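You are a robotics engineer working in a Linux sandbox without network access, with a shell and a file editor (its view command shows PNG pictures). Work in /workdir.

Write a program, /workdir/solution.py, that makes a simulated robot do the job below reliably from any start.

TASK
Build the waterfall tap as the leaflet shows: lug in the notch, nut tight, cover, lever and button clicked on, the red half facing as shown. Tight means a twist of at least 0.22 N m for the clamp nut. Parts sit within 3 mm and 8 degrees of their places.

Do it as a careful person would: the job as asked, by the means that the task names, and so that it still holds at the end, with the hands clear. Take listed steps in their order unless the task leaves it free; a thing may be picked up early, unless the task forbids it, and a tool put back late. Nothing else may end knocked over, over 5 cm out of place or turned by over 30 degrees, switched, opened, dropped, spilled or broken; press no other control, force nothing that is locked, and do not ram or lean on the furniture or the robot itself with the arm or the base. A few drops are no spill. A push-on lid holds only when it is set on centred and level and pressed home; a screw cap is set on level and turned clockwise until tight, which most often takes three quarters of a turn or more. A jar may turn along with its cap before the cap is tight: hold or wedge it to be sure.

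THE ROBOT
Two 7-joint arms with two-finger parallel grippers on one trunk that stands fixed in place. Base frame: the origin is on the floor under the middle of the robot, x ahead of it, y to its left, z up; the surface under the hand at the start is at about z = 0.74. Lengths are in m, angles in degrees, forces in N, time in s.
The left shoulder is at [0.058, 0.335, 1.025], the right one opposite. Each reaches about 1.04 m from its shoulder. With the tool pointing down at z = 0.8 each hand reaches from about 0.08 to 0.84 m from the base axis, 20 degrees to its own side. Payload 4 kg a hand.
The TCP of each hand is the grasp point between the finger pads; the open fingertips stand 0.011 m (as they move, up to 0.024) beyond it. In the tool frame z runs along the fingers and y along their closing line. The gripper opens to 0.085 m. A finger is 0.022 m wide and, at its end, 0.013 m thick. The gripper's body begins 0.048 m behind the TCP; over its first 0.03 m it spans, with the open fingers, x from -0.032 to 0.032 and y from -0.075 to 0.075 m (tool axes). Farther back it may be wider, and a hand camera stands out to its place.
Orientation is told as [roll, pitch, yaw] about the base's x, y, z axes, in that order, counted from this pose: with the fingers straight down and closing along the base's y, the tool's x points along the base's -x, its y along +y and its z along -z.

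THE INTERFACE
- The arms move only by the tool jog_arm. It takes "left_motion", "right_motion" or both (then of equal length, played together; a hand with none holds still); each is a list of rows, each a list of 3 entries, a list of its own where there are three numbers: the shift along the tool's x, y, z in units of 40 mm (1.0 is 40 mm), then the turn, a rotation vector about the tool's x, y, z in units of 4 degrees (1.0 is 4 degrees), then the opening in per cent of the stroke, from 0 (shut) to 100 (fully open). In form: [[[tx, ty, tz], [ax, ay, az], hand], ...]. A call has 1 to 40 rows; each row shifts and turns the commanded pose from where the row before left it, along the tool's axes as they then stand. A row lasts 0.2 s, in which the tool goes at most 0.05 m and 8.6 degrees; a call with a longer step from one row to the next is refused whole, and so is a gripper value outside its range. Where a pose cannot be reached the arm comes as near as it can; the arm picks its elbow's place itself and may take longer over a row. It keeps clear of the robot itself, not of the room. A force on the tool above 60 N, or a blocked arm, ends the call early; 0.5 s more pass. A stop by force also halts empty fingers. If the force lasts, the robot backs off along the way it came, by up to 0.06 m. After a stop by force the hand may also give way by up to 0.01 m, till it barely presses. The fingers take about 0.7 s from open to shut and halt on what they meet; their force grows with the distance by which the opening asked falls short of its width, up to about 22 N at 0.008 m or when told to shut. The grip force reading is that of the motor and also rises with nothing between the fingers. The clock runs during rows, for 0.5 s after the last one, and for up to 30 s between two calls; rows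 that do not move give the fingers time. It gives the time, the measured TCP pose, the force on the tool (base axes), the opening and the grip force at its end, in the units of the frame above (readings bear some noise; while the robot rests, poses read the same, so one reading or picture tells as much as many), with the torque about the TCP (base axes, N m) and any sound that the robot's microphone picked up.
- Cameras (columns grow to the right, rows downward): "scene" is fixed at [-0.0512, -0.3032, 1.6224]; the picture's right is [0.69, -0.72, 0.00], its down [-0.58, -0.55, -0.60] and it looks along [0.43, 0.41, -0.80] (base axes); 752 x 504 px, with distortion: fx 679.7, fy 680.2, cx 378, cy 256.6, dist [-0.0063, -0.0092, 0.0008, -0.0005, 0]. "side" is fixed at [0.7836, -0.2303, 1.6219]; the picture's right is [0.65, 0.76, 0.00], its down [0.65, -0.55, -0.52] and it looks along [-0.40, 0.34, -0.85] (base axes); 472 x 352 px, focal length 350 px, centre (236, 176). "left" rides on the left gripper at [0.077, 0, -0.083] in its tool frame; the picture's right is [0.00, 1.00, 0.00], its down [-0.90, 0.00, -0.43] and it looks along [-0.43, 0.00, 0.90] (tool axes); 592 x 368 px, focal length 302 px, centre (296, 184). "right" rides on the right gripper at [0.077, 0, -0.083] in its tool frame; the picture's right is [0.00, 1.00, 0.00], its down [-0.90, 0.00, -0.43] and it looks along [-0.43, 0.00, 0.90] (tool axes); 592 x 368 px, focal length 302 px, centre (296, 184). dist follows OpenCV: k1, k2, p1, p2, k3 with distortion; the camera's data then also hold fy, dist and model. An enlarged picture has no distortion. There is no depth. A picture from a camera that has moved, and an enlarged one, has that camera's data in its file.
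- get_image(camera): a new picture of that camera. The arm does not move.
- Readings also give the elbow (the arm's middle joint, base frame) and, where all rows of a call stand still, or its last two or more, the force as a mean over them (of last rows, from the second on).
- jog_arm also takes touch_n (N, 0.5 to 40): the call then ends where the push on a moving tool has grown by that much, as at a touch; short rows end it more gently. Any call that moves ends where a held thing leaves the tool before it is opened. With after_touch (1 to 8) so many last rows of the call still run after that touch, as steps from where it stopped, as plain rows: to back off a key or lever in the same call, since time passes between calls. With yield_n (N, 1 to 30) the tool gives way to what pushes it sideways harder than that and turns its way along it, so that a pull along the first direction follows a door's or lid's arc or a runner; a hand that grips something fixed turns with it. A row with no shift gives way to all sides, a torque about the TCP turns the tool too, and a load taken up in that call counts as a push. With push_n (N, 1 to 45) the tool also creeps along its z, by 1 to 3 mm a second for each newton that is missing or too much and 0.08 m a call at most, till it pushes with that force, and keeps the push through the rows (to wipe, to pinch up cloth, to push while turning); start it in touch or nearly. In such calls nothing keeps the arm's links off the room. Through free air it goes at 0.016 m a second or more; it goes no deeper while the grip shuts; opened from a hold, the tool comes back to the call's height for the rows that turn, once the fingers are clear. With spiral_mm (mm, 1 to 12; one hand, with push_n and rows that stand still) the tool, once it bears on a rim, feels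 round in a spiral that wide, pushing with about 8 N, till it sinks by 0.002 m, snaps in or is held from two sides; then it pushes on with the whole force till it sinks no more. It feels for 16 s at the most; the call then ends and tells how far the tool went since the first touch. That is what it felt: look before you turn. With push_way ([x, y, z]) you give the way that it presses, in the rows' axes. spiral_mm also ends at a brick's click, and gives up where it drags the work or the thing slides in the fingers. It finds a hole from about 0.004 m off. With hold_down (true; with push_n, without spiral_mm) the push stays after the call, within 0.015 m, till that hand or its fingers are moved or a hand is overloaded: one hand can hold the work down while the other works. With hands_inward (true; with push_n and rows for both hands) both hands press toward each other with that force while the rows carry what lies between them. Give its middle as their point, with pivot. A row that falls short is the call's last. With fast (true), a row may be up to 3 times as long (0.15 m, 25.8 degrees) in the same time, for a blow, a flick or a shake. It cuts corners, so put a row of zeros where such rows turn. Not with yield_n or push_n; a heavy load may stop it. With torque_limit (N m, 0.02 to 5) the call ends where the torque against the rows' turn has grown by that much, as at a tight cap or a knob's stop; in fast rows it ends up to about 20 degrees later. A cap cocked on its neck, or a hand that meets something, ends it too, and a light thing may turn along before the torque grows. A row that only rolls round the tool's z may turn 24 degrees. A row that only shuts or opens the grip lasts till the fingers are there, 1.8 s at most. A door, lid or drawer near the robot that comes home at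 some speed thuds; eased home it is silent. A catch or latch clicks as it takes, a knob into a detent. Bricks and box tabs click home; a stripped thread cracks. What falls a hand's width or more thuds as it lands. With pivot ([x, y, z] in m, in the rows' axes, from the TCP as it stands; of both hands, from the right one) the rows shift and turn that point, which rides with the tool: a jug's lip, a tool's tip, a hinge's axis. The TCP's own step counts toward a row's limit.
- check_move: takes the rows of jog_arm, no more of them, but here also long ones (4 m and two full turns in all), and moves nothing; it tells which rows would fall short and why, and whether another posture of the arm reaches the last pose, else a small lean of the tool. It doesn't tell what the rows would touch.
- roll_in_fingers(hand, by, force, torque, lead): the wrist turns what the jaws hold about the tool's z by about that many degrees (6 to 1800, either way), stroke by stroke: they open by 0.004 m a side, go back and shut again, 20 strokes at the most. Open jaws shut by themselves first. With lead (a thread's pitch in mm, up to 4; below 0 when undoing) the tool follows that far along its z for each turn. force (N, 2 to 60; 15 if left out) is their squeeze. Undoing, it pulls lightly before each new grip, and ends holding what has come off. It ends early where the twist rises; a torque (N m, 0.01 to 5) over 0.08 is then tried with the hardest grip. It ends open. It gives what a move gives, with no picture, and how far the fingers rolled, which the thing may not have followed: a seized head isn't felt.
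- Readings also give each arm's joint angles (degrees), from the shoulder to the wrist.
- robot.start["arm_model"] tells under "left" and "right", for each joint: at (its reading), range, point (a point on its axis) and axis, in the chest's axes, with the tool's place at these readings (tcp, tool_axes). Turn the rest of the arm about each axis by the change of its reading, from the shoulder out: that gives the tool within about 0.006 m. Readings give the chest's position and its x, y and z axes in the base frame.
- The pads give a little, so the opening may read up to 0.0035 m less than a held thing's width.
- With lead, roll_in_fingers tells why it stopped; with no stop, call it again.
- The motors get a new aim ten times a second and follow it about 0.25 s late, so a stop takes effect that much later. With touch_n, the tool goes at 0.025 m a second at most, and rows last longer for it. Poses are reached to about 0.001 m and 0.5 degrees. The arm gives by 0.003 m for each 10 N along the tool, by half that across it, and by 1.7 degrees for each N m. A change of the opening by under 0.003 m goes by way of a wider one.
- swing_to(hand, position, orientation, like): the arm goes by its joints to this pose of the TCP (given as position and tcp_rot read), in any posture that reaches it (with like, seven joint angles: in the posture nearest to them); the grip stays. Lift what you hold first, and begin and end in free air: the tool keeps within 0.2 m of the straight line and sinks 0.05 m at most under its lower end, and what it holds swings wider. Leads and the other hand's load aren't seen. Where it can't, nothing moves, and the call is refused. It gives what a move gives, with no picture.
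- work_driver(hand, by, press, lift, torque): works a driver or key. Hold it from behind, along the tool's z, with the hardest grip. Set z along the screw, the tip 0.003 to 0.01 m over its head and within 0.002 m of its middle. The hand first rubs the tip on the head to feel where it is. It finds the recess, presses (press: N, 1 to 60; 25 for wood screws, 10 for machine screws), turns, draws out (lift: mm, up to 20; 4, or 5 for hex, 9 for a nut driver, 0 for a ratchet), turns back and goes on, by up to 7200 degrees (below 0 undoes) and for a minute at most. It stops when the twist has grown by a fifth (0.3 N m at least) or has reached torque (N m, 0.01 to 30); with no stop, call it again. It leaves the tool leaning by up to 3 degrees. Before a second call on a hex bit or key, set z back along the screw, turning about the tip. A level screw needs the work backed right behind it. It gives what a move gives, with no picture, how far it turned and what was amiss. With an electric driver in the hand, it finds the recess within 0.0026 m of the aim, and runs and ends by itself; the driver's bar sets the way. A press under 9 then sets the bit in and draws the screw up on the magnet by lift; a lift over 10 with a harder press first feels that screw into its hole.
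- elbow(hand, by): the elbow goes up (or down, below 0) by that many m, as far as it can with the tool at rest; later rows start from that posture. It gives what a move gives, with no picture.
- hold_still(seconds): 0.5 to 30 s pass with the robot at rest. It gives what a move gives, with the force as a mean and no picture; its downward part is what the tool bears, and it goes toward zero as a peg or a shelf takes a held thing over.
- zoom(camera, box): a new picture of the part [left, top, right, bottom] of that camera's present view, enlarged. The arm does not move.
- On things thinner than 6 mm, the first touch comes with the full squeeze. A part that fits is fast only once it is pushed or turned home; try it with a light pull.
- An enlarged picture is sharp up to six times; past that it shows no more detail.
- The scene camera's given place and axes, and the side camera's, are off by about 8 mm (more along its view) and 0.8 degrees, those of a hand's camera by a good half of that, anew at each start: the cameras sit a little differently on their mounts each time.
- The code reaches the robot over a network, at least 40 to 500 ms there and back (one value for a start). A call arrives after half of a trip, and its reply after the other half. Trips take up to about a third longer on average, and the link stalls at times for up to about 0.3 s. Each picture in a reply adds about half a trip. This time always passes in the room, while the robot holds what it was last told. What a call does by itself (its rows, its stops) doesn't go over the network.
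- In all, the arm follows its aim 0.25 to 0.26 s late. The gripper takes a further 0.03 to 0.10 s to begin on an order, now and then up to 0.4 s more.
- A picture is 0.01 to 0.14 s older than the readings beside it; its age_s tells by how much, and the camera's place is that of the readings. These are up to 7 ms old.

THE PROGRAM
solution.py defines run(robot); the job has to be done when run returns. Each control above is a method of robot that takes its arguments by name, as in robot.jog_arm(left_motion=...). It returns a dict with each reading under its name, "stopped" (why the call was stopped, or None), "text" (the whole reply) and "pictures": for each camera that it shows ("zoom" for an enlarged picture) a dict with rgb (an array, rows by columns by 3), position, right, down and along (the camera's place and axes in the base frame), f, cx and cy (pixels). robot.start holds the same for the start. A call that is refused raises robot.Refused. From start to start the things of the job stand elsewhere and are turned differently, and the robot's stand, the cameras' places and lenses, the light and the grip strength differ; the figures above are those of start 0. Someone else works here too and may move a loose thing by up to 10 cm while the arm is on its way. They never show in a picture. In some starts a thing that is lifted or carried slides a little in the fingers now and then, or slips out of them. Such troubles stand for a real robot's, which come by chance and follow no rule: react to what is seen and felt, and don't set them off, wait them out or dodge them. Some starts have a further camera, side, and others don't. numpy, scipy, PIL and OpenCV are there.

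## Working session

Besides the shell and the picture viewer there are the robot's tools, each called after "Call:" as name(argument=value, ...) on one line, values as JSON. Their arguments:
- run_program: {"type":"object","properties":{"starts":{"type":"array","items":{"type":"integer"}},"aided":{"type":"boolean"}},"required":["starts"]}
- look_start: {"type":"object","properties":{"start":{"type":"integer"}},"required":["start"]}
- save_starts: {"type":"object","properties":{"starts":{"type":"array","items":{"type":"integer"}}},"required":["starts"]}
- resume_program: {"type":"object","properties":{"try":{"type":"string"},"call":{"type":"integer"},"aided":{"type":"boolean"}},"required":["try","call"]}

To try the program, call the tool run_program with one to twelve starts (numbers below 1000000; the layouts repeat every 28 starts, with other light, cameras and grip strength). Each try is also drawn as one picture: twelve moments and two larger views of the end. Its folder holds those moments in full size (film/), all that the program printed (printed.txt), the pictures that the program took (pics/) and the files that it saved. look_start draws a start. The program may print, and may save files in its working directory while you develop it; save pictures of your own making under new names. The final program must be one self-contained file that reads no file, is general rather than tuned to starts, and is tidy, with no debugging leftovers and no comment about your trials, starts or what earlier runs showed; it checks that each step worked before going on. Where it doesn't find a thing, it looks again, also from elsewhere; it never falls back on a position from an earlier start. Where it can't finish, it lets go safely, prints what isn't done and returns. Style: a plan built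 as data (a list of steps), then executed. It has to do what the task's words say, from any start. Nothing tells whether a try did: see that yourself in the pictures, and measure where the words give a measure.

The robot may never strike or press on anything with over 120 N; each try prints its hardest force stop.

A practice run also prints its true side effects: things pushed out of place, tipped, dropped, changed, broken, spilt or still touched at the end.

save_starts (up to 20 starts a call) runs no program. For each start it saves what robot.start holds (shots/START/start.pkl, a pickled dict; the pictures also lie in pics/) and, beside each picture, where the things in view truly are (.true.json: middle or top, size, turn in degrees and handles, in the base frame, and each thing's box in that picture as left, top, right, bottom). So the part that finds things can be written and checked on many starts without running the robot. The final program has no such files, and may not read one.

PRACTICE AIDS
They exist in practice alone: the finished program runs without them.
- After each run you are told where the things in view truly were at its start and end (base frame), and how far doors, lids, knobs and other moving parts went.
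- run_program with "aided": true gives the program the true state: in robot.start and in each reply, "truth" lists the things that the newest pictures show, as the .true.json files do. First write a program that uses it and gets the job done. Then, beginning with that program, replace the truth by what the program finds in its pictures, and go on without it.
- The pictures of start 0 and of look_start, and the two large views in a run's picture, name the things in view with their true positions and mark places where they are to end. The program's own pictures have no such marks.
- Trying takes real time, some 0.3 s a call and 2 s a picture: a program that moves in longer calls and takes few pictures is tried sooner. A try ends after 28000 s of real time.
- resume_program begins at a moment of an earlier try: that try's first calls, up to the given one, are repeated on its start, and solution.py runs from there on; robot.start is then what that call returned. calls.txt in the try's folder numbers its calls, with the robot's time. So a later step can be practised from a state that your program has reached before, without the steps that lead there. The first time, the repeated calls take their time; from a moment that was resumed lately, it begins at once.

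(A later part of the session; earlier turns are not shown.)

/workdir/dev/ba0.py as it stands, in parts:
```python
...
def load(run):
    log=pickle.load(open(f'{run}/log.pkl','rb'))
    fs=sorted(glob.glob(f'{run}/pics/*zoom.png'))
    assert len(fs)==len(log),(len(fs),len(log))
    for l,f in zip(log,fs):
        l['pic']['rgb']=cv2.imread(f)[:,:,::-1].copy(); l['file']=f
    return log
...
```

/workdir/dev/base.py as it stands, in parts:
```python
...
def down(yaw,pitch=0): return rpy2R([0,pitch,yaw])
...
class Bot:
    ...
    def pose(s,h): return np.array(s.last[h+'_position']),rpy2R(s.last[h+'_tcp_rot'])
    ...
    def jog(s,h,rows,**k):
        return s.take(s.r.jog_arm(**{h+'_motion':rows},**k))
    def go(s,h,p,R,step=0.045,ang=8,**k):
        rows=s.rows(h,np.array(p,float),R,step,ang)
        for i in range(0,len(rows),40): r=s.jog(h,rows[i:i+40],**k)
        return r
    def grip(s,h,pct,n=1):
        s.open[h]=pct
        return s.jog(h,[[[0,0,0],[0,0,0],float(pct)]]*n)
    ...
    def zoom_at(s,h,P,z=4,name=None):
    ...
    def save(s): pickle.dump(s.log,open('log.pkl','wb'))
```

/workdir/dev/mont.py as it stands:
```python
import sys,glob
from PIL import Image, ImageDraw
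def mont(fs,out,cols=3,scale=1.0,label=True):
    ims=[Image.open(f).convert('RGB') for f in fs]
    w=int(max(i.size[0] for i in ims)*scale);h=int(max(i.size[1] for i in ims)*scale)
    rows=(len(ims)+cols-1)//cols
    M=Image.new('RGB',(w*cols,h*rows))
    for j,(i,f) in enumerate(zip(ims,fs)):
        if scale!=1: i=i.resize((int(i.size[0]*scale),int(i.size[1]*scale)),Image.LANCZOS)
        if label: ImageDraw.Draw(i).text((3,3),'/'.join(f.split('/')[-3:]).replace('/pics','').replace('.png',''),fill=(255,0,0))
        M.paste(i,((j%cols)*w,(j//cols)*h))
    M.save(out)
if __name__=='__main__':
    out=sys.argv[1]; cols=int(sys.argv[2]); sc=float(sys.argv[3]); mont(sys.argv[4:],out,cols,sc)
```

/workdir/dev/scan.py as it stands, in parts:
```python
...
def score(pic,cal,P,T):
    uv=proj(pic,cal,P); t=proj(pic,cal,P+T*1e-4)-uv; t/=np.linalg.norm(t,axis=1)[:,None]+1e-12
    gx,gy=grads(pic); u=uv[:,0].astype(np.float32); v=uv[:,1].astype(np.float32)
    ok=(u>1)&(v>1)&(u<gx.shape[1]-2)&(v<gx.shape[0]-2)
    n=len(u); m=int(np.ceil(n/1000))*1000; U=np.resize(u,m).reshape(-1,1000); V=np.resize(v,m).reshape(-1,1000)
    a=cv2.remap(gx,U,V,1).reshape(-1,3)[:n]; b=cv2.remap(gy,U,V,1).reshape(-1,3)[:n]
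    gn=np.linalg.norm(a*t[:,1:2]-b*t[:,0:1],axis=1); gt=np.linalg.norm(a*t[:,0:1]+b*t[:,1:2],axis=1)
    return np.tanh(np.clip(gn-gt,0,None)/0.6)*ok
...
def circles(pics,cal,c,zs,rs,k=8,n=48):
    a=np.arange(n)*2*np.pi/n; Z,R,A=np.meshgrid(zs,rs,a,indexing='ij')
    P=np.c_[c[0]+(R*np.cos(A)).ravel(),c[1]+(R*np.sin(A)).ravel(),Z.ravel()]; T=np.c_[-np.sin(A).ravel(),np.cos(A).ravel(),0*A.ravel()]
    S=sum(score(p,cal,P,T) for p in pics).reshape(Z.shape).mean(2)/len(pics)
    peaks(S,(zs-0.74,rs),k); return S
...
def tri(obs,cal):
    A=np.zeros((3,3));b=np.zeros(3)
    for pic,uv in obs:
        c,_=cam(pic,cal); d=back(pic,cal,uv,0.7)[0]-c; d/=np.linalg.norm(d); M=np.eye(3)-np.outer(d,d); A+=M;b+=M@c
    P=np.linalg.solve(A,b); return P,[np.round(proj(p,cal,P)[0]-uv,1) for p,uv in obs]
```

View /workdir/v/a.png

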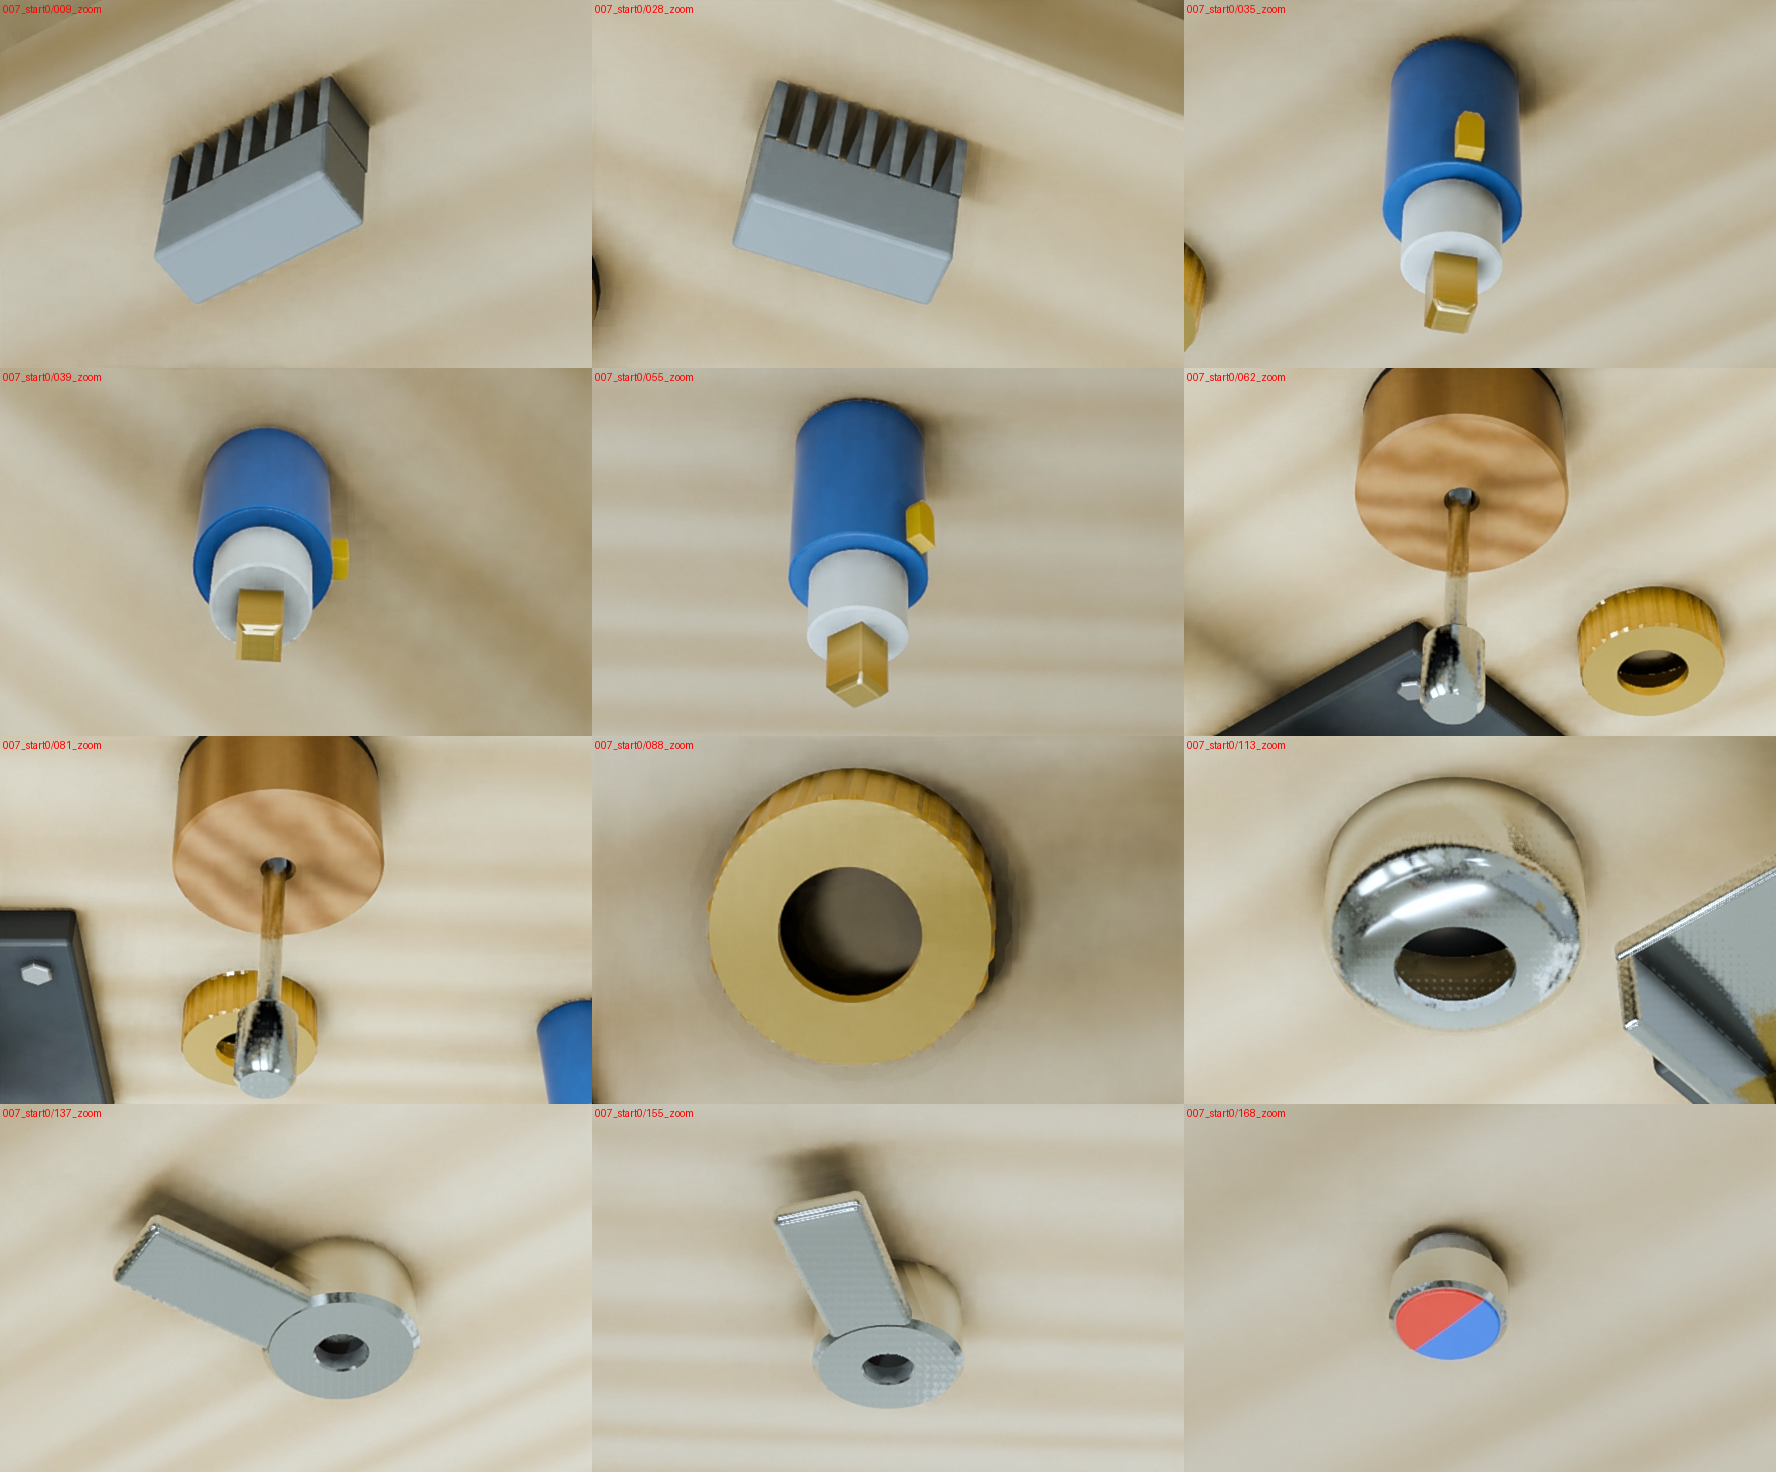

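```bash
cd /workdir; cat > dev/m2.py <<'E'
import sys; sys.path.insert(0,'dev')
from scan import *
from scipy.optimize import minimize
log=load('runs/007_start0'); cal=np.r_[np.array([3.722,1.574,0.872])/1e3,np.radians([0.381,0.325,0.148])]
N={l['file'].split('/')[-1][:3]:l['pic'] for l in log}
def P(n): return [l['pic'] for l in log if n in l['name']]
def findc(pics,c,zs,rs,span=0.004):
    best=[]
    a=np.arange(32)*2*np.pi/32
    for z in zs:
      for r in rs:
        g=np.arange(-span,span,0.0003); X,Y,A=np.meshgrid(g,g,a,indexing='ij')
        Pp=np.c_[c[0]+X.ravel()+r*np.cos(A).ravel(),c[1]+Y.ravel()+r*np.sin(A).ravel(),0*A.ravel()+z+0.74]; T=np.c_[-np.sin(A).ravel(),np.cos(A).ravel(),0*A.ravel()]
        S=sum(score(p,cal,Pp,T) for p in pics).reshape(X.shape).mean(2)/len(pics)
        i=np.unravel_index(S.argmax(),S.shape); best.append((S.max(),c[0]+g[i[0]],c[1]+g[i[1]],z,r))
    b=max(best)
    a=np.arange(96)*2*np.pi/96
    def f(x):
        x=x/1e3
        return -np.mean([score(p,cal,np.c_[x[0]+x[3]*np.cos(a),x[1]+x[3]*np.sin(a),0*a+x[2]+0.74],np.c_[-np.sin(a),np.cos(a),0*a]) for p in pics])
    x0=np.array(b[1:])*1e3
    s=minimize(f,x0,method='Nelder-Mead',options=dict(initial_simplex=np.r_[[x0],x0+0.2*np.eye(4)]))
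    print('centre',np.round(s.x,2),-s.fun); return s.x[:2]/1e3
ar=np.arange
for n,c,zs,rs,zr,rr in [('cartridge',(0.467,0.247),ar(0.04,0.046,0.001),ar(0.0135,0.0156,0.0005),(0,0.075),(0.005,0.018)),
   ('nut',(0.461,0.133),ar(0.015,0.017,0.0005),ar(0.0105,0.012,0.0003),(0,0.02),(0.008,0.025)),
   ('cover',(0.345,-0.045),ar(0.025,0.027,0.0005),ar(0.0105,0.012,0.0003),(0,0.03),(0.008,0.027)),
   ('lever',(0.388,-0.174),ar(0.021,0.025,0.001),ar(0.006,0.008,0.0003),(0,0.03),(0.004,0.025)),
   ('button',(0.589,-0.237),ar(0.013,0.015,0.0005),ar(0.008,0.0095,0.0003),(0,0.016),(0.003,0.011)),
   ('rod',(0.356,0.143),ar(0.031,0.033,0.0005),ar(0.026,0.0275,0.0003),(0,0.035),(0.003,0.03)),
   ('rod',(0.356,0.141),ar(0.095,0.097,0.0005),ar(0.005,0.007,0.0003),(0.07,0.1),(0.003,0.009))]:
    print(n); c=findc(P(n),c,zs,rs)
    circles(P(n),cal,c,ar(*zr,0.00025)+0.74,ar(*rr,0.0001),7)
def T(name,*o): 
    Pp,r=tri([(N[k],np.array(uv,float)) for k,uv in o],cal); print(name,np.round((Pp-[0,0,0.74])*1e3,1),r)
T('lug top',('035',(1469-1184,154)),('039',(341,570-368)),('055',(921-592,541-368)))
T('lug bottom',('035',(1469-1184,112)),('055',(922-592,501-368)))
T('spindle top',('035',(1447-1184,322)),('039',(260,646-368)),('055',(857-592,692-368)))
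T('lever tip1',('137',(155,1222-1104)),('155',(859-592,1204-1104)))
T('lever tip2',('137',(117,1275-1104)),('155',(778-592,1220-1104)))
T('lever root1',('137',(309,1303-1104)),('155',(910-592,1323-1104)))
T('lever root2',('137',(268,1349-1104)),('155',(834-592,1336-1104)))
T('comb c1',('009',(324,174)),('028',(950-592,259)))
T('comb c2',('009',(157,257)),('028',(753-592,199)))
T('comb c3',('009',(197,301)),('028',(735-592,243)))
T('comb c4',('009',(362,221)),('028',(928-592,302)))
T('comb mid',('009',(327,122)),('028',(963-592,198)))
T('knob bottom',('062',(1455-1184,626-368)),('081',(267,999-736)))
E
python3 dev/m2.py
```

```text
cartridge
centre [467.56 245.78  41.81  14.52] 0.7115705028103572
    [41.75, 14.5] 0.709
    [43.0, 10.5] 0.543
    [57.25, 10.4] 0.506
    [3.5, 14.8] 0.446
    [58.5, 5.4] 0.388
    [48.25, 13.1] 0.36
    [45.5, 12.8] 0.351
nut
centre [460.61 133.21  16.81  10.88] 0.9247910286050255
    [16.75, 10.9] 0.925
    [16.75, 21.4] 0.677
    [0.75, 22.0] 0.435
    [10.25, 8.5] 0.357
    [12.25, 9.4] 0.324
    [11.0, 22.8] 0.289
    [10.75, 24.3] 0.28
cover
centre [345.   -44.6   26.81  11.24] 0.790575000741258
    [26.75, 11.2] 0.787
    [20.0, 23.6] 0.593
    [19.0, 23.2] 0.578
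    [2.25, 24.4] 0.48
    [0.25, 24.1] 0.48
    [1.25, 25.1] 0.479
    [4.75, 25.1] 0.448
lever
centre [ 387.02 -174.49   24.11    6.86] 0.776090482500303
    [24.0, 6.8] 0.768
    [24.75, 7.8] 0.7
    [24.75, 19.5] 0.646
    [20.0, 6.2] 0.469
    [22.75, 21.7] 0.459
    [18.5, 7.6] 0.395
    [14.75, 7.0] 0.328
button
centre [ 588.79 -236.51   15.59    8.22] 0.8835966826183618
    [15.5, 8.2] 0.885
    [14.5, 9.1] 0.569
    [3.5, 7.4] 0.424
    [1.5, 7.8] 0.388
    [7.75, 9.2] 0.351
    [0.75, 6.1] 0.333
    [9.75, 4.2] 0.329
rod
centre [356.1  143.28  32.01  26.54] 0.69368721884334
    [33.0, 4.5] 0.762
    [32.0, 26.5] 0.691
    [33.5, 25.8] 0.548
    [3.5, 26.8] 0.419
    [7.0, 27.0] 0.375
    [16.75, 29.5] 0.258
    [21.0, 27.0] 0.225
rod
centre [356.96 140.49  96.25   5.32] 0.6314997846622669
    [96.25, 5.3] 0.631
    [94.75, 6.8] 0.544
    [91.0, 6.9] 0.365
    [77.75, 6.3] 0.358
    [88.5, 7.0] 0.348
    [81.5, 3.0] 0.312
    [89.0, 4.8] 0.302
lug top [458.  258.9  40.6] [array([ 0. , -1.2]), array([-0.4, -1.4]), array([0.5, 2.1])]
lug bottom [457.4 259.3  29.2] [array([0.1, 0.5]), array([ 0.2, -0.4])]
spindle top [467.3 245.6  71.6] [array([ 1. , -0.7]), array([ 0.4, -1.8]), array([-0.4,  1.9])]
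lever tip1 [ 322.8 -181.3   22.6] [array([0.1, 1.4]), array([ 0.6, -1.3])]
lever tip2 [ 328.9 -201.2   22.4] [array([-0. , -0.1]), array([-0. ,  0.1])]
lever root1 [ 366.3 -168.6   24.8] [array([-0.1, -1.3]), array([-0.5,  1.1])]
lever root2 [ 374.1 -189.3   23.2] [array([-0.1, -1.4]), array([-0.5,  1.3])]
comb c1 [289.5 215.2  28.1] [array([-0. , -0.6]), array([-0.4,  0.4])]
comb c2 [290.6 185.1  28.3] [array([ 0. , -0.2]), array([-0.1,  0.1])]
comb c3 [301.2 185.4  27.5] [array([ 0. , -0.6]), array([-0.4,  0.5])]
comb c4 [299.8 215.7  27.7] [array([-0. , -0.6]), array([-0.4,  0.4])]
comb mid [288.4 215.7  15.8] [array([-0. , -1.8]), array([-1.2,  1.3])]
knob bottom [357.1 141.1  72.9] [array([-0. , -0.8]), array([-0.3,  0.7])]
```

```bash
cd /workdir; cat >> dev/base.py <<'E'
def extra(r):
    known=('time_s','left_','right_','chest','left joints','right joints')
    return ' | '.join(l for l in r['text'].split('\n') if not l.startswith(known))
def show(b,h,r,tag):
    l=b.last
    print(f"{tag:12s} t{l['time_s']:.0f}",np.round((np.array(l[h+'_position'])-[0,0,0.74])*1e3,1).tolist(),l[h+'_tcp_rot'],'F',l[h+'_wrist_force'],'T',l[h+'_ft_torque'],'w',round(l[h+'_grip_width']*1e3,1),l[h+'_finger_force'],'|',r['stopped'],'|',extra(r))
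def truth(robot,h,names):
    r=robot.get_image(camera=h)
    for t in r['truth']:
        if any(n in t['name'] for n in names): print('   TRUE',{k:v for k,v in t.items() if k not in('box',)})
def ext(w): return np.sqrt(0.0572**2-(w/2-0.0049)**2)-0.033
def turn_to(b,h,p,yaw,cur):
    p0,_=b.pose(h)
    n=int(np.ceil(abs(yaw-cur)/150)) or 1
    for i in range(1,n+1): r=b.go(h,p0+(np.array(p)-p0)*i/n,down(cur+(yaw-cur)*i/n))
    return r
def dz(b,h,d,n=None,**k):
    n=n or max(1,int(np.ceil(abs(d)/0.01)))
    return b.jog(h,[[[0,0,d/n/0.04],[0,0,0],float(b.open[h])]]*n,**k)
E
cat dev/base.py > solution.py; cat >> solution.py <<'E'
def run(robot):
    b=Bot(robot); h='left'; Z=0.74
    b.go('right',[0.3,-0.4,1.07],down(0))
    b.go(h,[0.36,0.33,0.80],down(0))
    for w in (85,60,44,20,3):
        b.grip(h,w/0.85); b.go(h,[0.36,0.33,Z+ext(w/1e3)+0.005],down(0))
        r=dz(b,h,0.012,24,touch_n=3); show(b,h,r,f'table {w} {ext(w/1e3)*1e3:.1f}')
        dz(b,h,-0.02)
    tap=np.array([0.4552,0.01965])
    def pick(xy,yaw,w,tip,cur):
        p,_=b.pose(h); b.go(h,[p[0],p[1],0.95],b.pose(h)[1])
        b.open[h]=min(100,(w+0.02)/0.085*100)
        turn_to(b,h,[*xy,0.95],yaw,cur)
        b.go(h,[*xy,Z+tip+ext(w)+0.03],down(yaw))
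        r=b.go(h,[*xy,Z+tip+ext(w)],down(yaw),step=0.01); show(b,h,r,'at part')
        r=b.grip(h,0); show(b,h,r,'grip')
        r=b.go(h,[*xy,0.95],down(yaw),step=0.03); show(b,h,r,'lifted')
        p,R=b.pose(h); b.zoom_at(h,p+R@[0,0,0.025],2.5,'hand')
    def over(xy,yaw,z,cur):
        turn_to(b,h,[*xy,0.95],yaw,cur)
        b.go(h,[*xy,z+0.01],down(yaw)); r=b.go(h,[*xy,z],down(yaw)); show(b,h,r,'over')
        p,R=b.pose(h); b.zoom_at(h,p+R@[0,0,0.035],2.5,'over')
    def release(w,names):
        r=b.grip(h,(w+0.012)/0.085*100); show(b,h,r,'open'); r=dz(b,h,-0.06); show(b,h,r,'up'); truth(robot,h,names)
    pick((0.2953,0.2004),92,0.012,0.016,0)
    over(tap+[-0.0745,0],90,Z+0.075+0.004+0.016+ext(0.012),92)
    r=dz(b,h,0.03,30,touch_n=5); show(b,h,r,'touch')
    r=dz(b,h,0.005,10,touch_n=10); show(b,h,r,'touch')
    release(0.012,['comb'])
    pick((0.46756,0.24578),0,0.021,0.045,90)
    over(tap,53.5,Z+0.115+0.004+0.045+ext(0.021),0)
    r=dz(b,h,0.06,40,touch_n=5); show(b,h,r,'touch')
    r=dz(b,h,0.005,10,touch_n=10); show(b,h,r,'touch')
    release(0.021,['cartr'])
    pick((0.46061,0.13321),90,0.044,0.004,53.5)
    over(tap,240,Z+0.145+0.004+0.004+ext(0.044),90)
    r=dz(b,h,0.06,40,touch_n=5); show(b,h,r,'touch')
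    truth(robot,h,['nut'])
    b.save()
E
```

```text
(no output)
```

Call:
run_program(starts=[0], aided=true)

```text
start 0: the program ran to its end; ended at 128 s after 67 calls; force stops 0; side effects: wt nut is still touched; picture: runs/008_start0/film.png
truly, at the start (base frame, m): flow comb middle [0.295, 0.2, 0.753], turned 92.0 degrees; tap cartridge middle [0.467, 0.247, 0.775], turned -143.0 degrees; pop-up rod middle [0.356, 0.142, 0.79], turned -96.0 degrees; clamp nut middle [0.461, 0.133, 0.748], turned 142.0 degrees; dome cover middle [0.345, -0.045, 0.753], turned -2.0 degrees; mixer lever middle [0.366, -0.18, 0.752], turned -74.0 degrees; red and blue index button middle [0.589, -0.237, 0.747], turned 7.0 degrees; rod stand middle [0.356, 0.143, 0.756], turned -96.0 degrees; leaflet middle [0.719, 0.07, 0.873], turned -96.0 degrees
truly, at the end (base frame, m): flow comb middle [0.383, 0.02, 0.822], turned 101.0 degrees; tap cartridge middle [0.453, 0.02, 0.851], turned -92.0 degrees; pop-up rod middle [0.356, 0.142, 0.79], turned -96.0 degrees; clamp nut middle [0.455, 0.02, 0.859], turned -68.0 degrees; dome cover middle [0.345, -0.045, 0.753], turned -2.0 degrees; mixer lever middle [0.366, -0.18, 0.752], turned -74.0 degrees; red and blue index button middle [0.589, -0.237, 0.747], turned 7.0 degrees; rod stand middle [0.356, 0.143, 0.756], turned -96.0 degrees; leaflet middle [0.719, 0.07, 0.873], turned -96.0 degrees
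.6, -1.3] T [0.02, 0.0, 0.0] w 20.6 21.8 | None | 
over         t88 [455.1, 19.9, 188.4] [0.3, 0.1, 53.5] F [0.2, -0.1, -0.5] T [0.01, 0.0, 0.02] w 20.6 22.0 | None | 
touch        t95 [454.5, 19.5, 148.0] [0.0, -0.1, 53.5] F [0.1, -0.1, 0.1] T [0.01, -0.06, 0.01] w 20.6 21.2 | stopped in row 30 (left hand): the force on the tool changed by as much as was asked; the commanded pose now lies on the row's line, as far along as the tool got | stopped in row 30 (left hand): the force on the tool changed by as much as was asked; the commanded pose now lies on the row's line, as far along as the tool got
touch        t98 [454.4, 20.0, 147.9] [0.1, 0.3, 53.5] F [0.9, -0.1, -0.2] T [0.02, -0.02, -0.01] w 20.6 22.4 | stopped in row 10 (left hand): the force on the tool changed by as much as was asked; the commanded pose now lies on the row's line, as far along as the tool got | stopped in row 10 (left hand): the force on the tool changed by as much as was asked; the commanded pose now lies on the row's line, as far along as the tool got
open         t100 [454.8, 20.6, 147.7] [0.1, 0.3, 53.5] F [-0.5, 0.9, -0.1] T [-0.01, 0.01, 0.02] w 32.9 0.1 | None | 
up           t102 [455.1, 20.2, 206.8] [0.0, 0.3, 53.5] F [-0.3, -0.2, 0.4] T [-0.02, -0.03, -0.03] w 32.9 0.1 | None | 
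   TRUE {'name': 'tap cartridge', 'centre': [0.453, 0.02, 0.851], 'size': [0.03, 0.033, 0.071], 'yaw': -92.0, 'tilt': 0, 'foot_top_z': [0.816, 0.887]}
at part      t109 [462.1, 133.8, 24.9] [0.1, 0.0, 90.1] F [0.1, 0.0, -0.3] T [0.0, 0.0, 0.03] w 63.7 0.1 | None | 
grip         t111 [462.1, 133.9, 25.3] [0.0, 0.0, 90.1] F [0.2, -0.2, 0.8] T [-0.02, -0.02, 0.0] w 43.7 21.4 | None | 
lifted       t113 [458.2, 130.8, 211.6] [0.0, 0.0, 90.1] F [0.0, 0.2, -0.9] T [0.0, 0.0, -0.02] w 43.7 21.9 | None | 
over         t120 [457.6, 19.9, 175.4] [0.0, 0.3, -119.9] F [-0.8, -0.2, -0.7] T [-0.01, -0.01, -0.03] w 43.7 21.8 | None | 
touch        t127 [454.8, 19.3, 141.9] [-0.3, 0.3, -119.9] F [-0.7, 0.5, 0.2] T [0.02, -0.07, -0.01] w 43.7 21.7 | stopped in row 24 (left hand): the force on the tool changed by as much as was asked; the commanded pose now lies on the row's line, as far along as the tool got | stopped in row 24 (left hand): the force on the tool changed by as much as was asked; the commanded pose now lies on the row's line, as far along as the tool got
   TRUE {'name': 'clamp nut', 'centre': [0.455, 0.02, 0.859], 'size': [0.045, 0.044, 0.016], 'yaw': -68.0, 'tilt': 0, 'foot_top_z': [0.851, 0.867]}
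```

```bash
cd /workdir; d=$(ls -d runs/* | tail -1); cat $d/printed.txt; tail -3 $d/calls.txt; python3 dev/mont.py v/a.png 3 1 $(ls $d/pics/*.png | grep -v /000_)
```

```text
table 85 10.1 t14 [360.1, 331.0, 10.6] [0.0, 0.0, 0.0] F [-0.2, 1.3, -0.1] T [0.04, -0.01, 0.01] w 85.3 0.1 | stopped in row 19 (left hand): the force on the tool changed by as much as was asked; the commanded pose now lies on the row's line, as far along as the tool got | stopped in row 19 (left hand): the force on the tool changed by as much as was asked; the commanded pose now lies on the row's line, as far along as the tool got
table 60 18.4 t21 [360.3, 330.6, 18.9] [0.0, 0.0, 0.0] F [0.5, 0.4, 1.5] T [-0.01, -0.01, -0.03] w 60.4 0.0 | stopped in row 11 (left hand): the force on the tool changed by as much as was asked; the commanded pose now lies on the row's line, as far along as the tool got | stopped in row 11 (left hand): the force on the tool changed by as much as was asked; the commanded pose now lies on the row's line, as far along as the tool got
table 44 21.6 t29 [360.6, 330.3, 22.0] [0.0, 0.0, 0.0] F [-0.2, 0.7, 0.2] T [0.02, -0.01, 0.02] w 44.5 0.0 | stopped in row 14 (left hand): the force on the tool changed by as much as was asked; the commanded pose now lies on the row's line, as far along as the tool got | stopped in row 14 (left hand): the force on the tool changed by as much as was asked; the commanded pose now lies on the row's line, as far along as the tool got
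table 20 24.0 t36 [359.8, 330.9, 24.2] [0.0, 0.0, 0.0] F [-1.0, -0.6, 1.0] T [0.0, 0.02, 0.04] w 20.4 0.1 | stopped in row 13 (left hand): the force on the tool changed by as much as was asked; the commanded pose now lies on the row's line, as far along as the tool got | stopped in row 13 (left hand): the force on the tool changed by as much as was asked; the commanded pose now lies on the row's line, as far along as the tool got
table 3 24.1 t42 [359.8, 330.9, 23.8] [0.0, 0.1, 0.0] F [-0.9, -0.4, 0.4] T [0.01, 0.0, -0.03] w 3.1 0.0 | stopped in row 9 (left hand): the force on the tool changed by as much as was asked; the commanded pose now lies on the row's line, as far along as the tool got | stopped in row 9 (left hand): the force on the tool changed by as much as was asked; the commanded pose now lies on the row's line, as far along as the tool got
at part      t52 [296.4, 203.5, 41.4] [0.1, -0.1, 91.7] F [-0.1, -1.2, 0.2] T [0.02, -0.01, 0.0] w 31.4 0.1 | None | 
grip         t53 [296.4, 203.4, 41.7] [0.0, -0.1, 91.7] F [-0.2, 0.1, 0.1] T [-0.01, 0.02, -0.02] w 12.0 21.7 | None | 
lifted       t55 [292.1, 200.9, 209.2] [-0.2, 0.0, 92.1] F [-0.7, 0.1, 0.3] T [-0.01, 0.02, -0.01] w 12.0 21.7 | None | 
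over         t60 [380.8, 19.9, 118.0] [-0.3, 0.1, 90.2] F [0.6, -0.4, -0.5] T [0.03, -0.04, -0.03] w 12.0 21.8 | None | 
touch        t63 [382.3, 19.7, 117.6] [-0.3, 0.1, 90.2] F [-0.4, -0.1, 0.3] T [0.01, -0.01, 0.02] w 12.0 21.6 | stopped in row 6 (left hand): the force on the tool changed by as much as was asked; the commanded pose now lies on the row's line, as far along as the tool got | stopped in row 6 (left hand): the force on the tool changed by as much as was asked; the commanded pose now lies on the row's line, as far along as the tool got
touch        t66 [383.0, 20.3, 117.8] [-0.3, 0.1, 90.2] F [-0.8, -0.1, 0.7] T [-0.02, 0.0, 0.01] w 12.0 21.8 | stopped in row 10 (left hand): the force on the tool changed by as much as was asked; the commanded pose now lies on the row's line, as far along as the tool got | stopped in row 10 (left hand): the force on the tool changed by as much as was asked; the commanded pose now lies on the row's line, as far along as the tool got
open         t68 [382.2, 21.0, 117.9] [-0.3, 0.1, 90.2] F [-0.7, 0.4, -1.1] T [0.0, 0.02, 0.02] w 24.2 0.1 | None | 
up           t70 [382.9, 19.6, 177.8] [-0.3, 0.1, 90.2] F [-0.9, -1.6, 0.1] T [0.0, 0.0, 0.01] w 24.2 0.0 | None | 
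   TRUE {'name': 'flow comb', 'centre': [0.383, 0.02, 0.822], 'size': [0.032, 0.012, 0.027], 'yaw': 101.0, 'tilt': 38, 'foot_top_z': [0.802, 0.843]}
at part      t79 [467.3, 243.4, 68.0] [0.2, -0.2, -0.1] F [0.5, 0.7, 0.0] T [-0.02, 0.01, -0.02] w 41.5 0.0 | None | 
grip         t81 [467.4, 243.5, 68.3] [0.2, -0.2, -0.1] F [-0.2, -0.3, 2.2] T [0.04, -0.01, 0.02] w 20.7 21.6 | None | 
lifted       t83 [465.6, 243.4, 209.8] [-0.2, -0.1, -0.1] F [-0.2, 0.6, -1.3] T [0.02, 0.0, 0.0] w 20.6 21.8 | None | 
over         t88 [455.1, 19.9, 188.4] [0.3, 0.1, 53.5] F [0.2, -0.1, -0.5] T [0.01, 0.0, 0.02] w 20.6 22.0 | None | 
touch        t95 [454.5, 19.5, 148.0] [0.0, -0.1, 53.5] F [0.1, -0.1, 0.1] T [0.01, -0.06, 0.01] w 20.6 21.2 | stopped in row 30 (left hand): the force on the tool changed by as much as was asked; the commanded pose now lies on the row's line, as far along as the tool got | stopped in row 30 (left hand): the force on the tool changed by as much as was asked; the commanded pose now lies on the row's line, as far along as the tool got
touch        t98 [454.4, 20.0, 147.9] [0.1, 0.3, 53.5] F [0.9, -0.1, -0.2] T [0.02, -0.02, -0.01] w 20.6 22.4 | stopped in row 10 (left hand): the force on the tool changed by as much as was asked; the commanded pose now lies on the row's line, as far along as the tool got | stopped in row 10 (left hand): the force on the tool changed by as much as was asked; the commanded pose now lies on the row's line, as far along as the tool got
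open         t100 [454.8, 20.6, 147.7] [0.1, 0.3, 53.5] F [-0.5, 0.9, -0.1] T [-0.01, 0.01, 0.02] w 32.9 0.1 | None | 
up           t102 [455.1, 20.2, 206.8] [0.0, 0.3, 53.5] F [-0.3, -0.2, 0.4] T [-0.02, -0.03, -0.03] w 32.9 0.1 | None | 
   TRUE {'name': 'tap cartridge', 'centre': [0.453, 0.02, 0.851], 'size': [0.03, 0.033, 0.071], 'yaw': -92.0, 'tilt': 0, 'foot_top_z': [0.816, 0.887]}
at part      t109 [462.1, 133.8, 24.9] [0.1, 0.0, 90.1] F [0.1, 0.0, -0.3] T [0.0, 0.0, 0.03] w 63.7 0.1 | None | 
grip         t111 [462.1, 133.9, 25.3] [0.0, 0.0, 90.1] F [0.2, -0.2, 0.8] T [-0.02, -0.02, 0.0] w 43.7 21.4 | None | 
lifted       t113 [458.2, 130.8, 211.6] [0.0, 0.0, 90.1] F [0.0, 0.2, -0.9] T [0.0, 0.0, -0.02] w 43.7 21.9 | None | 
over         t120 [457.6, 19.9, 175.4] [0.0, 0.3, -119.9] F [-0.8, -0.2, -0.7] T [-0.01, -0.01, -0.03] w 43.7 21.8 | None | 
touch        t127 [454.8, 19.3, 141.9] [-0.3, 0.3, -119.9] F [-0.7, 0.5, 0.2] T [0.02, -0.07, -0.01] w 43.7 21.7 | stopped in row 24 (left hand): the force on the tool changed by as much as was asked; the commanded pose now lies on the row's line, as far along as the tool got | stopped in row 24 (left hand): the force on the tool changed by as much as was asked; the commanded pose now lies on the row's line, as far along as the tool got
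   TRUE {'name': 'clamp nut', 'centre': [0.455, 0.02, 0.859], 'size': [0.045, 0.044, 0.016], 'yaw': -68.0, 'tilt': 0, 'foot_top_z': [0.851, 0.867]}
65 120.7 s zoom
66 126.7 s jog_arm
67 127.1 s get_image
```

View /workdir/v/a.png

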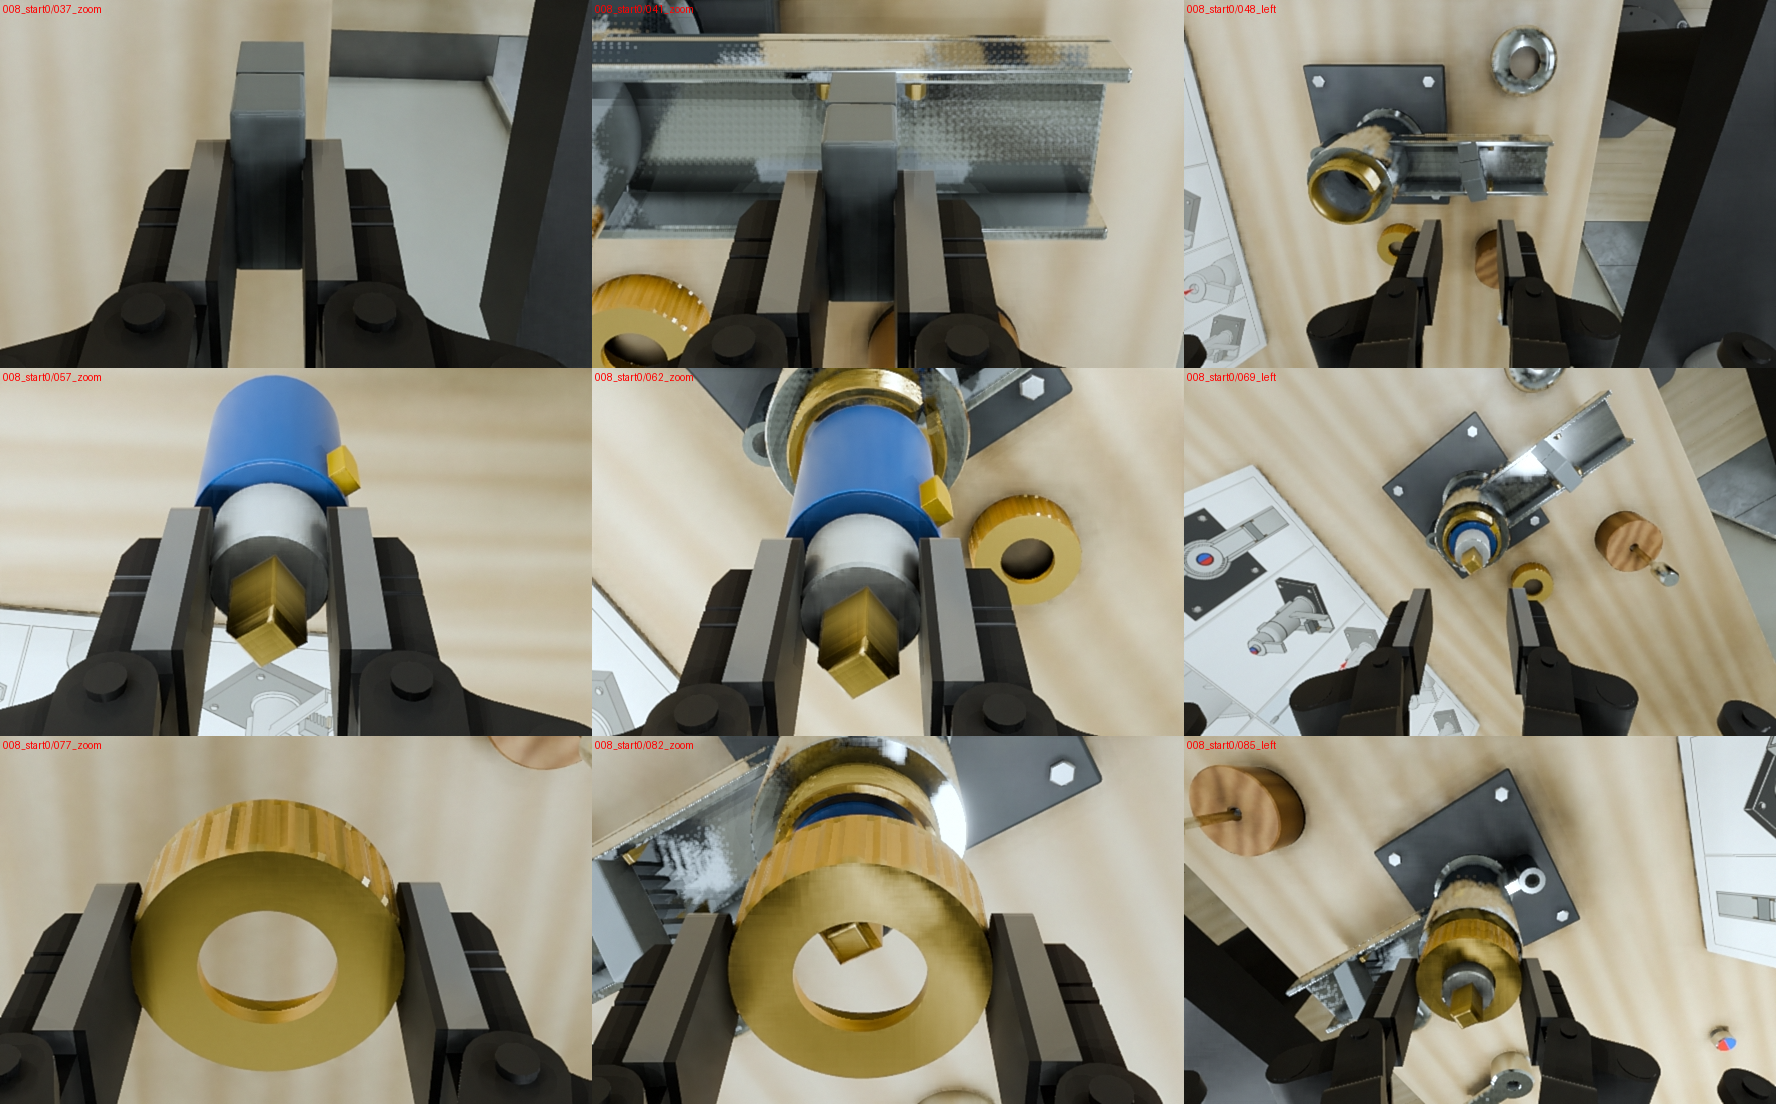

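```bash
cd /workdir; cat dev/base.py > solution.py; cat >> solution.py <<'E'
def run(robot):
    b=Bot(robot); h='left'
    cmd=list(b.pose(h))
    def mv(p,yaw,step=0.045,tail=0,tag='',**k):
        p=np.array(p,float);R=down(yaw)
        rows=b.rows(h,p,R,step,8,frm=tuple(cmd))+[[[0,0,0],[0,0,0],100.]]*tail
        t=b.last['time_s']
        b.jog(h,rows,**k); cmd[:]=p,R
        m,Rm=b.pose(h)
        print(f'{tag:10s} n{len(rows):2d} dt{b.last["time_s"]-t:.1f}',np.round((m-p)*1e3,1),np.round(np.degrees(Rot.from_matrix(Rm@R.T).as_rotvec()),1))
    for rep,(A,B) in enumerate([([0.3,0.2],[0.46,0.02]),([0.6,0.2],[0.4,-0.05]),([0.3,0.3],[0.5,0.1])]):
        for i,(P,yaw) in enumerate([(A,0),(B,90),(A,200),(B,60)]):
            mv([*P,1.0],yaw,tag='fast',tail=3*(rep==1))
            mv([*P,0.96],yaw,tag='40 fast')
            mv([*P,0.95],yaw,tag='10 one')
            mv([*P,0.94],yaw,step=0.002,tag='10 slow')
            mv([*P,0.939],yaw,tag='1')
            mv([*P,0.93],yaw,step=0.001,tag='9 touch',touch_n=5)
E
```

```text
(no output)
```

Call:
run_program(starts=[0], aided=true)

```text
start 0: the program ran to its end; ended at 144 s after 72 calls; force stops 0; side effects: none; picture: runs/009_start0/film.png
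truly, at the start (base frame, m): flow comb middle [0.295, 0.2, 0.753], turned 92.0 degrees; tap cartridge middle [0.467, 0.247, 0.775], turned -143.0 degrees; pop-up rod middle [0.356, 0.142, 0.79], turned -96.0 degrees; clamp nut middle [0.461, 0.133, 0.748], turned 142.0 degrees; dome cover middle [0.345, -0.045, 0.753], turned -2.0 degrees; mixer lever middle [0.366, -0.18, 0.752], turned -74.0 degrees; red and blue index button middle [0.589, -0.237, 0.747], turned 7.0 degrees; rod stand middle [0.356, 0.143, 0.756], turned -96.0 degrees; leaflet middle [0.719, 0.07, 0.873], turned -96.0 degrees
truly, at the end (base frame, m): flow comb middle [0.295, 0.2, 0.753], turned 92.0 degrees; tap cartridge middle [0.467, 0.247, 0.775], turned -143.0 degrees; pop-up rod middle [0.356, 0.142, 0.79], turned -96.0 degrees; clamp nut middle [0.461, 0.133, 0.748], turned 142.0 degrees; dome cover middle [0.345, -0.045, 0.753], turned -2.0 degrees; mixer lever middle [0.366, -0.18, 0.752], turned -74.0 degrees; red and blue index button middle [0.589, -0.237, 0.747], turned 7.0 degrees; rod stand middle [0.356, 0.143, 0.756], turned -96.0 degrees; leaflet middle [0.719, 0.07, 0.873], turned -96.0 degrees
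 [-0.1  0.  -0.2]
10 one     n 1 dt1.0 [-1.3 -0.5 -1.9] [-0.1  0.  -0.2]
10 slow    n 6 dt2.1 [-0.7  0.7 -2.4] [-0.1  0.  -0.2]
1          n 1 dt1.1 [-0.7  0.6 -1.9] [-0.1  0.  -0.2]
9 touch    n 9 dt2.6 [ 0.3  1.3 -0.1] [-0.1  0.  -0.2]
fast       n15 dt3.9 [ 3.3  6.7 -7. ] [-0.6  0.6  1. ]
40 fast    n 1 dt1.1 [3.1 2.7 4. ] [-3.1 -0.5  0.9]
10 one     n 1 dt1.1 [2.2 4.2 0.3] [-3.1 -0.3  0.9]
10 slow    n 6 dt2.1 [ 0.   1.9 -2.1] [-0.8 -0.   0.4]
1          n 1 dt1.1 [-0.1  0.8 -2.4] [-0.6  0.1  0.2]
9 touch    n 9 dt2.7 [-0.2  0.  -2. ] [ 0.1 -0.  -0.1]
fast       n17 dt4.3 [-0.2  0.4 -2.3] [-0.  -0.2 -0.2]
40 fast    n 1 dt1.2 [ 0.8 -0.6 -3.9] [-0.1 -0.1 -0.2]
10 one     n 1 dt1.1 [ 0.5  0.2 -2.3] [-0.1 -0.1 -0.2]
10 slow    n 6 dt2.1 [ 0.4  0.  -2.4] [-0.  -0.2 -0.2]
1          n 1 dt1.1 [-0.4 -0.6 -2.2] [-0.  -0.2 -0.2]
9 touch    n 9 dt2.7 [-0.1  0.8 -2. ] [-0.  -0.2 -0.2]
fast       n21 dt5.1 [-1.3 -0.9 -1.3] [0. 0. 0.]
40 fast    n 1 dt1.1 [-2.4 -0.6  0.7] [-0.7 -0.8 -0.4]
10 one     n 1 dt1.1 [-1.2  0.   0.2] [-0.3 -0.4 -0.1]
10 slow    n 6 dt2.1 [ 0.   0.2 -1.7] [0. 0. 0.]
1          n 1 dt1.1 [-0.7  0.9 -1.8] [0. 0. 0.]
9 touch    n 9 dt2.7 [-0.6  0.3 -2. ] [0. 0. 0.]
fast       n 9 dt5.0 [ 1.4  2.7 -5.7] [-0.1 -0.1 -0.1]
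40 fast    n 1 dt1.1 [ 0.6  1.7 -4.5] [ 0.   0.  -0.2]
10 one     n 1 dt1.1 [ 0.5  1.2 -3.7] [-0.1 -0.1 -0.2]
10 slow    n 6 dt2.1 [-0.3  0.7 -3.9] [-0.1 -0.1 -0.2]
1          n 1 dt1.1 [-0.2  0.7 -2.5] [-0.1 -0.1 -0.1]
9 touch    n 9 dt2.7 [-0.1  0.  -2.4] [-0.1 -0.1 -0.2]
fast       n12 dt3.3 [ 1.3  2.4 -3.5] [0.1 0.1 0. ]
40 fast    n 1 dt1.0 [-0.2  1.5 -5.1] [ 0.   0.1 -0.2]
10 one     n 1 dt1.1 [ 1.6  1.8 -4.1] [ 0.   0.1 -0.2]
10 slow    n 6 dt2.1 [ 0.1 -1.1 -2. ] [ 0.   0.1 -0.2]
1          n 1 dt1.0 [-0.4 -0.2 -2.7] [ 0.   0.1 -0.2]
9 touch    n 9 dt2.7 [ 0.6  0.4 -2.2] [ 0.   0.1 -0.2]
fast       n14 dt3.8 [-2.9 -1.3 -3.4] [-0.2 -0.2  0.2]
40 fast    n 1 dt1.2 [-2.  -0.6 -2. ] [ 0.1  0.1 -0.1]
10 one     n 1 dt1.1 [-2.  -1.1 -2.1] [ 0.1  0.1 -0.1]
10 slow    n 6 dt2.1 [ 0.5 -0.2 -2.4] [-0.   0.1 -0.1]
1          n 1 dt1.0 [ 0.5 -0.3 -2.1] [ 0.   0.  -0.1]
9 touch    n 9 dt2.7 [ 0.2 -0.6 -1.8] [ 0.   0.  -0.1]
fast       n18 dt4.5 [ 0.8  2.1 -2.2] [ 0.1  0.  -0.1]
40 fast    n 1 dt1.1 [-0.1  0.6 -2.4] [0.  0.1 0.1]
10 one     n 1 dt1.1 [ 0.1  0.6 -2. ] [0.  0.1 0.1]
10 slow    n 6 dt2.1 [-0.3  0.8 -2.2] [0.  0.1 0.1]
1          n 1 dt1.1 [ 0.   0.6 -2.5] [0.  0.  0.1]
9 touch    n 9 dt2.6 [ 0.1  0.2 -2.5] [0.  0.1 0.1]
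```

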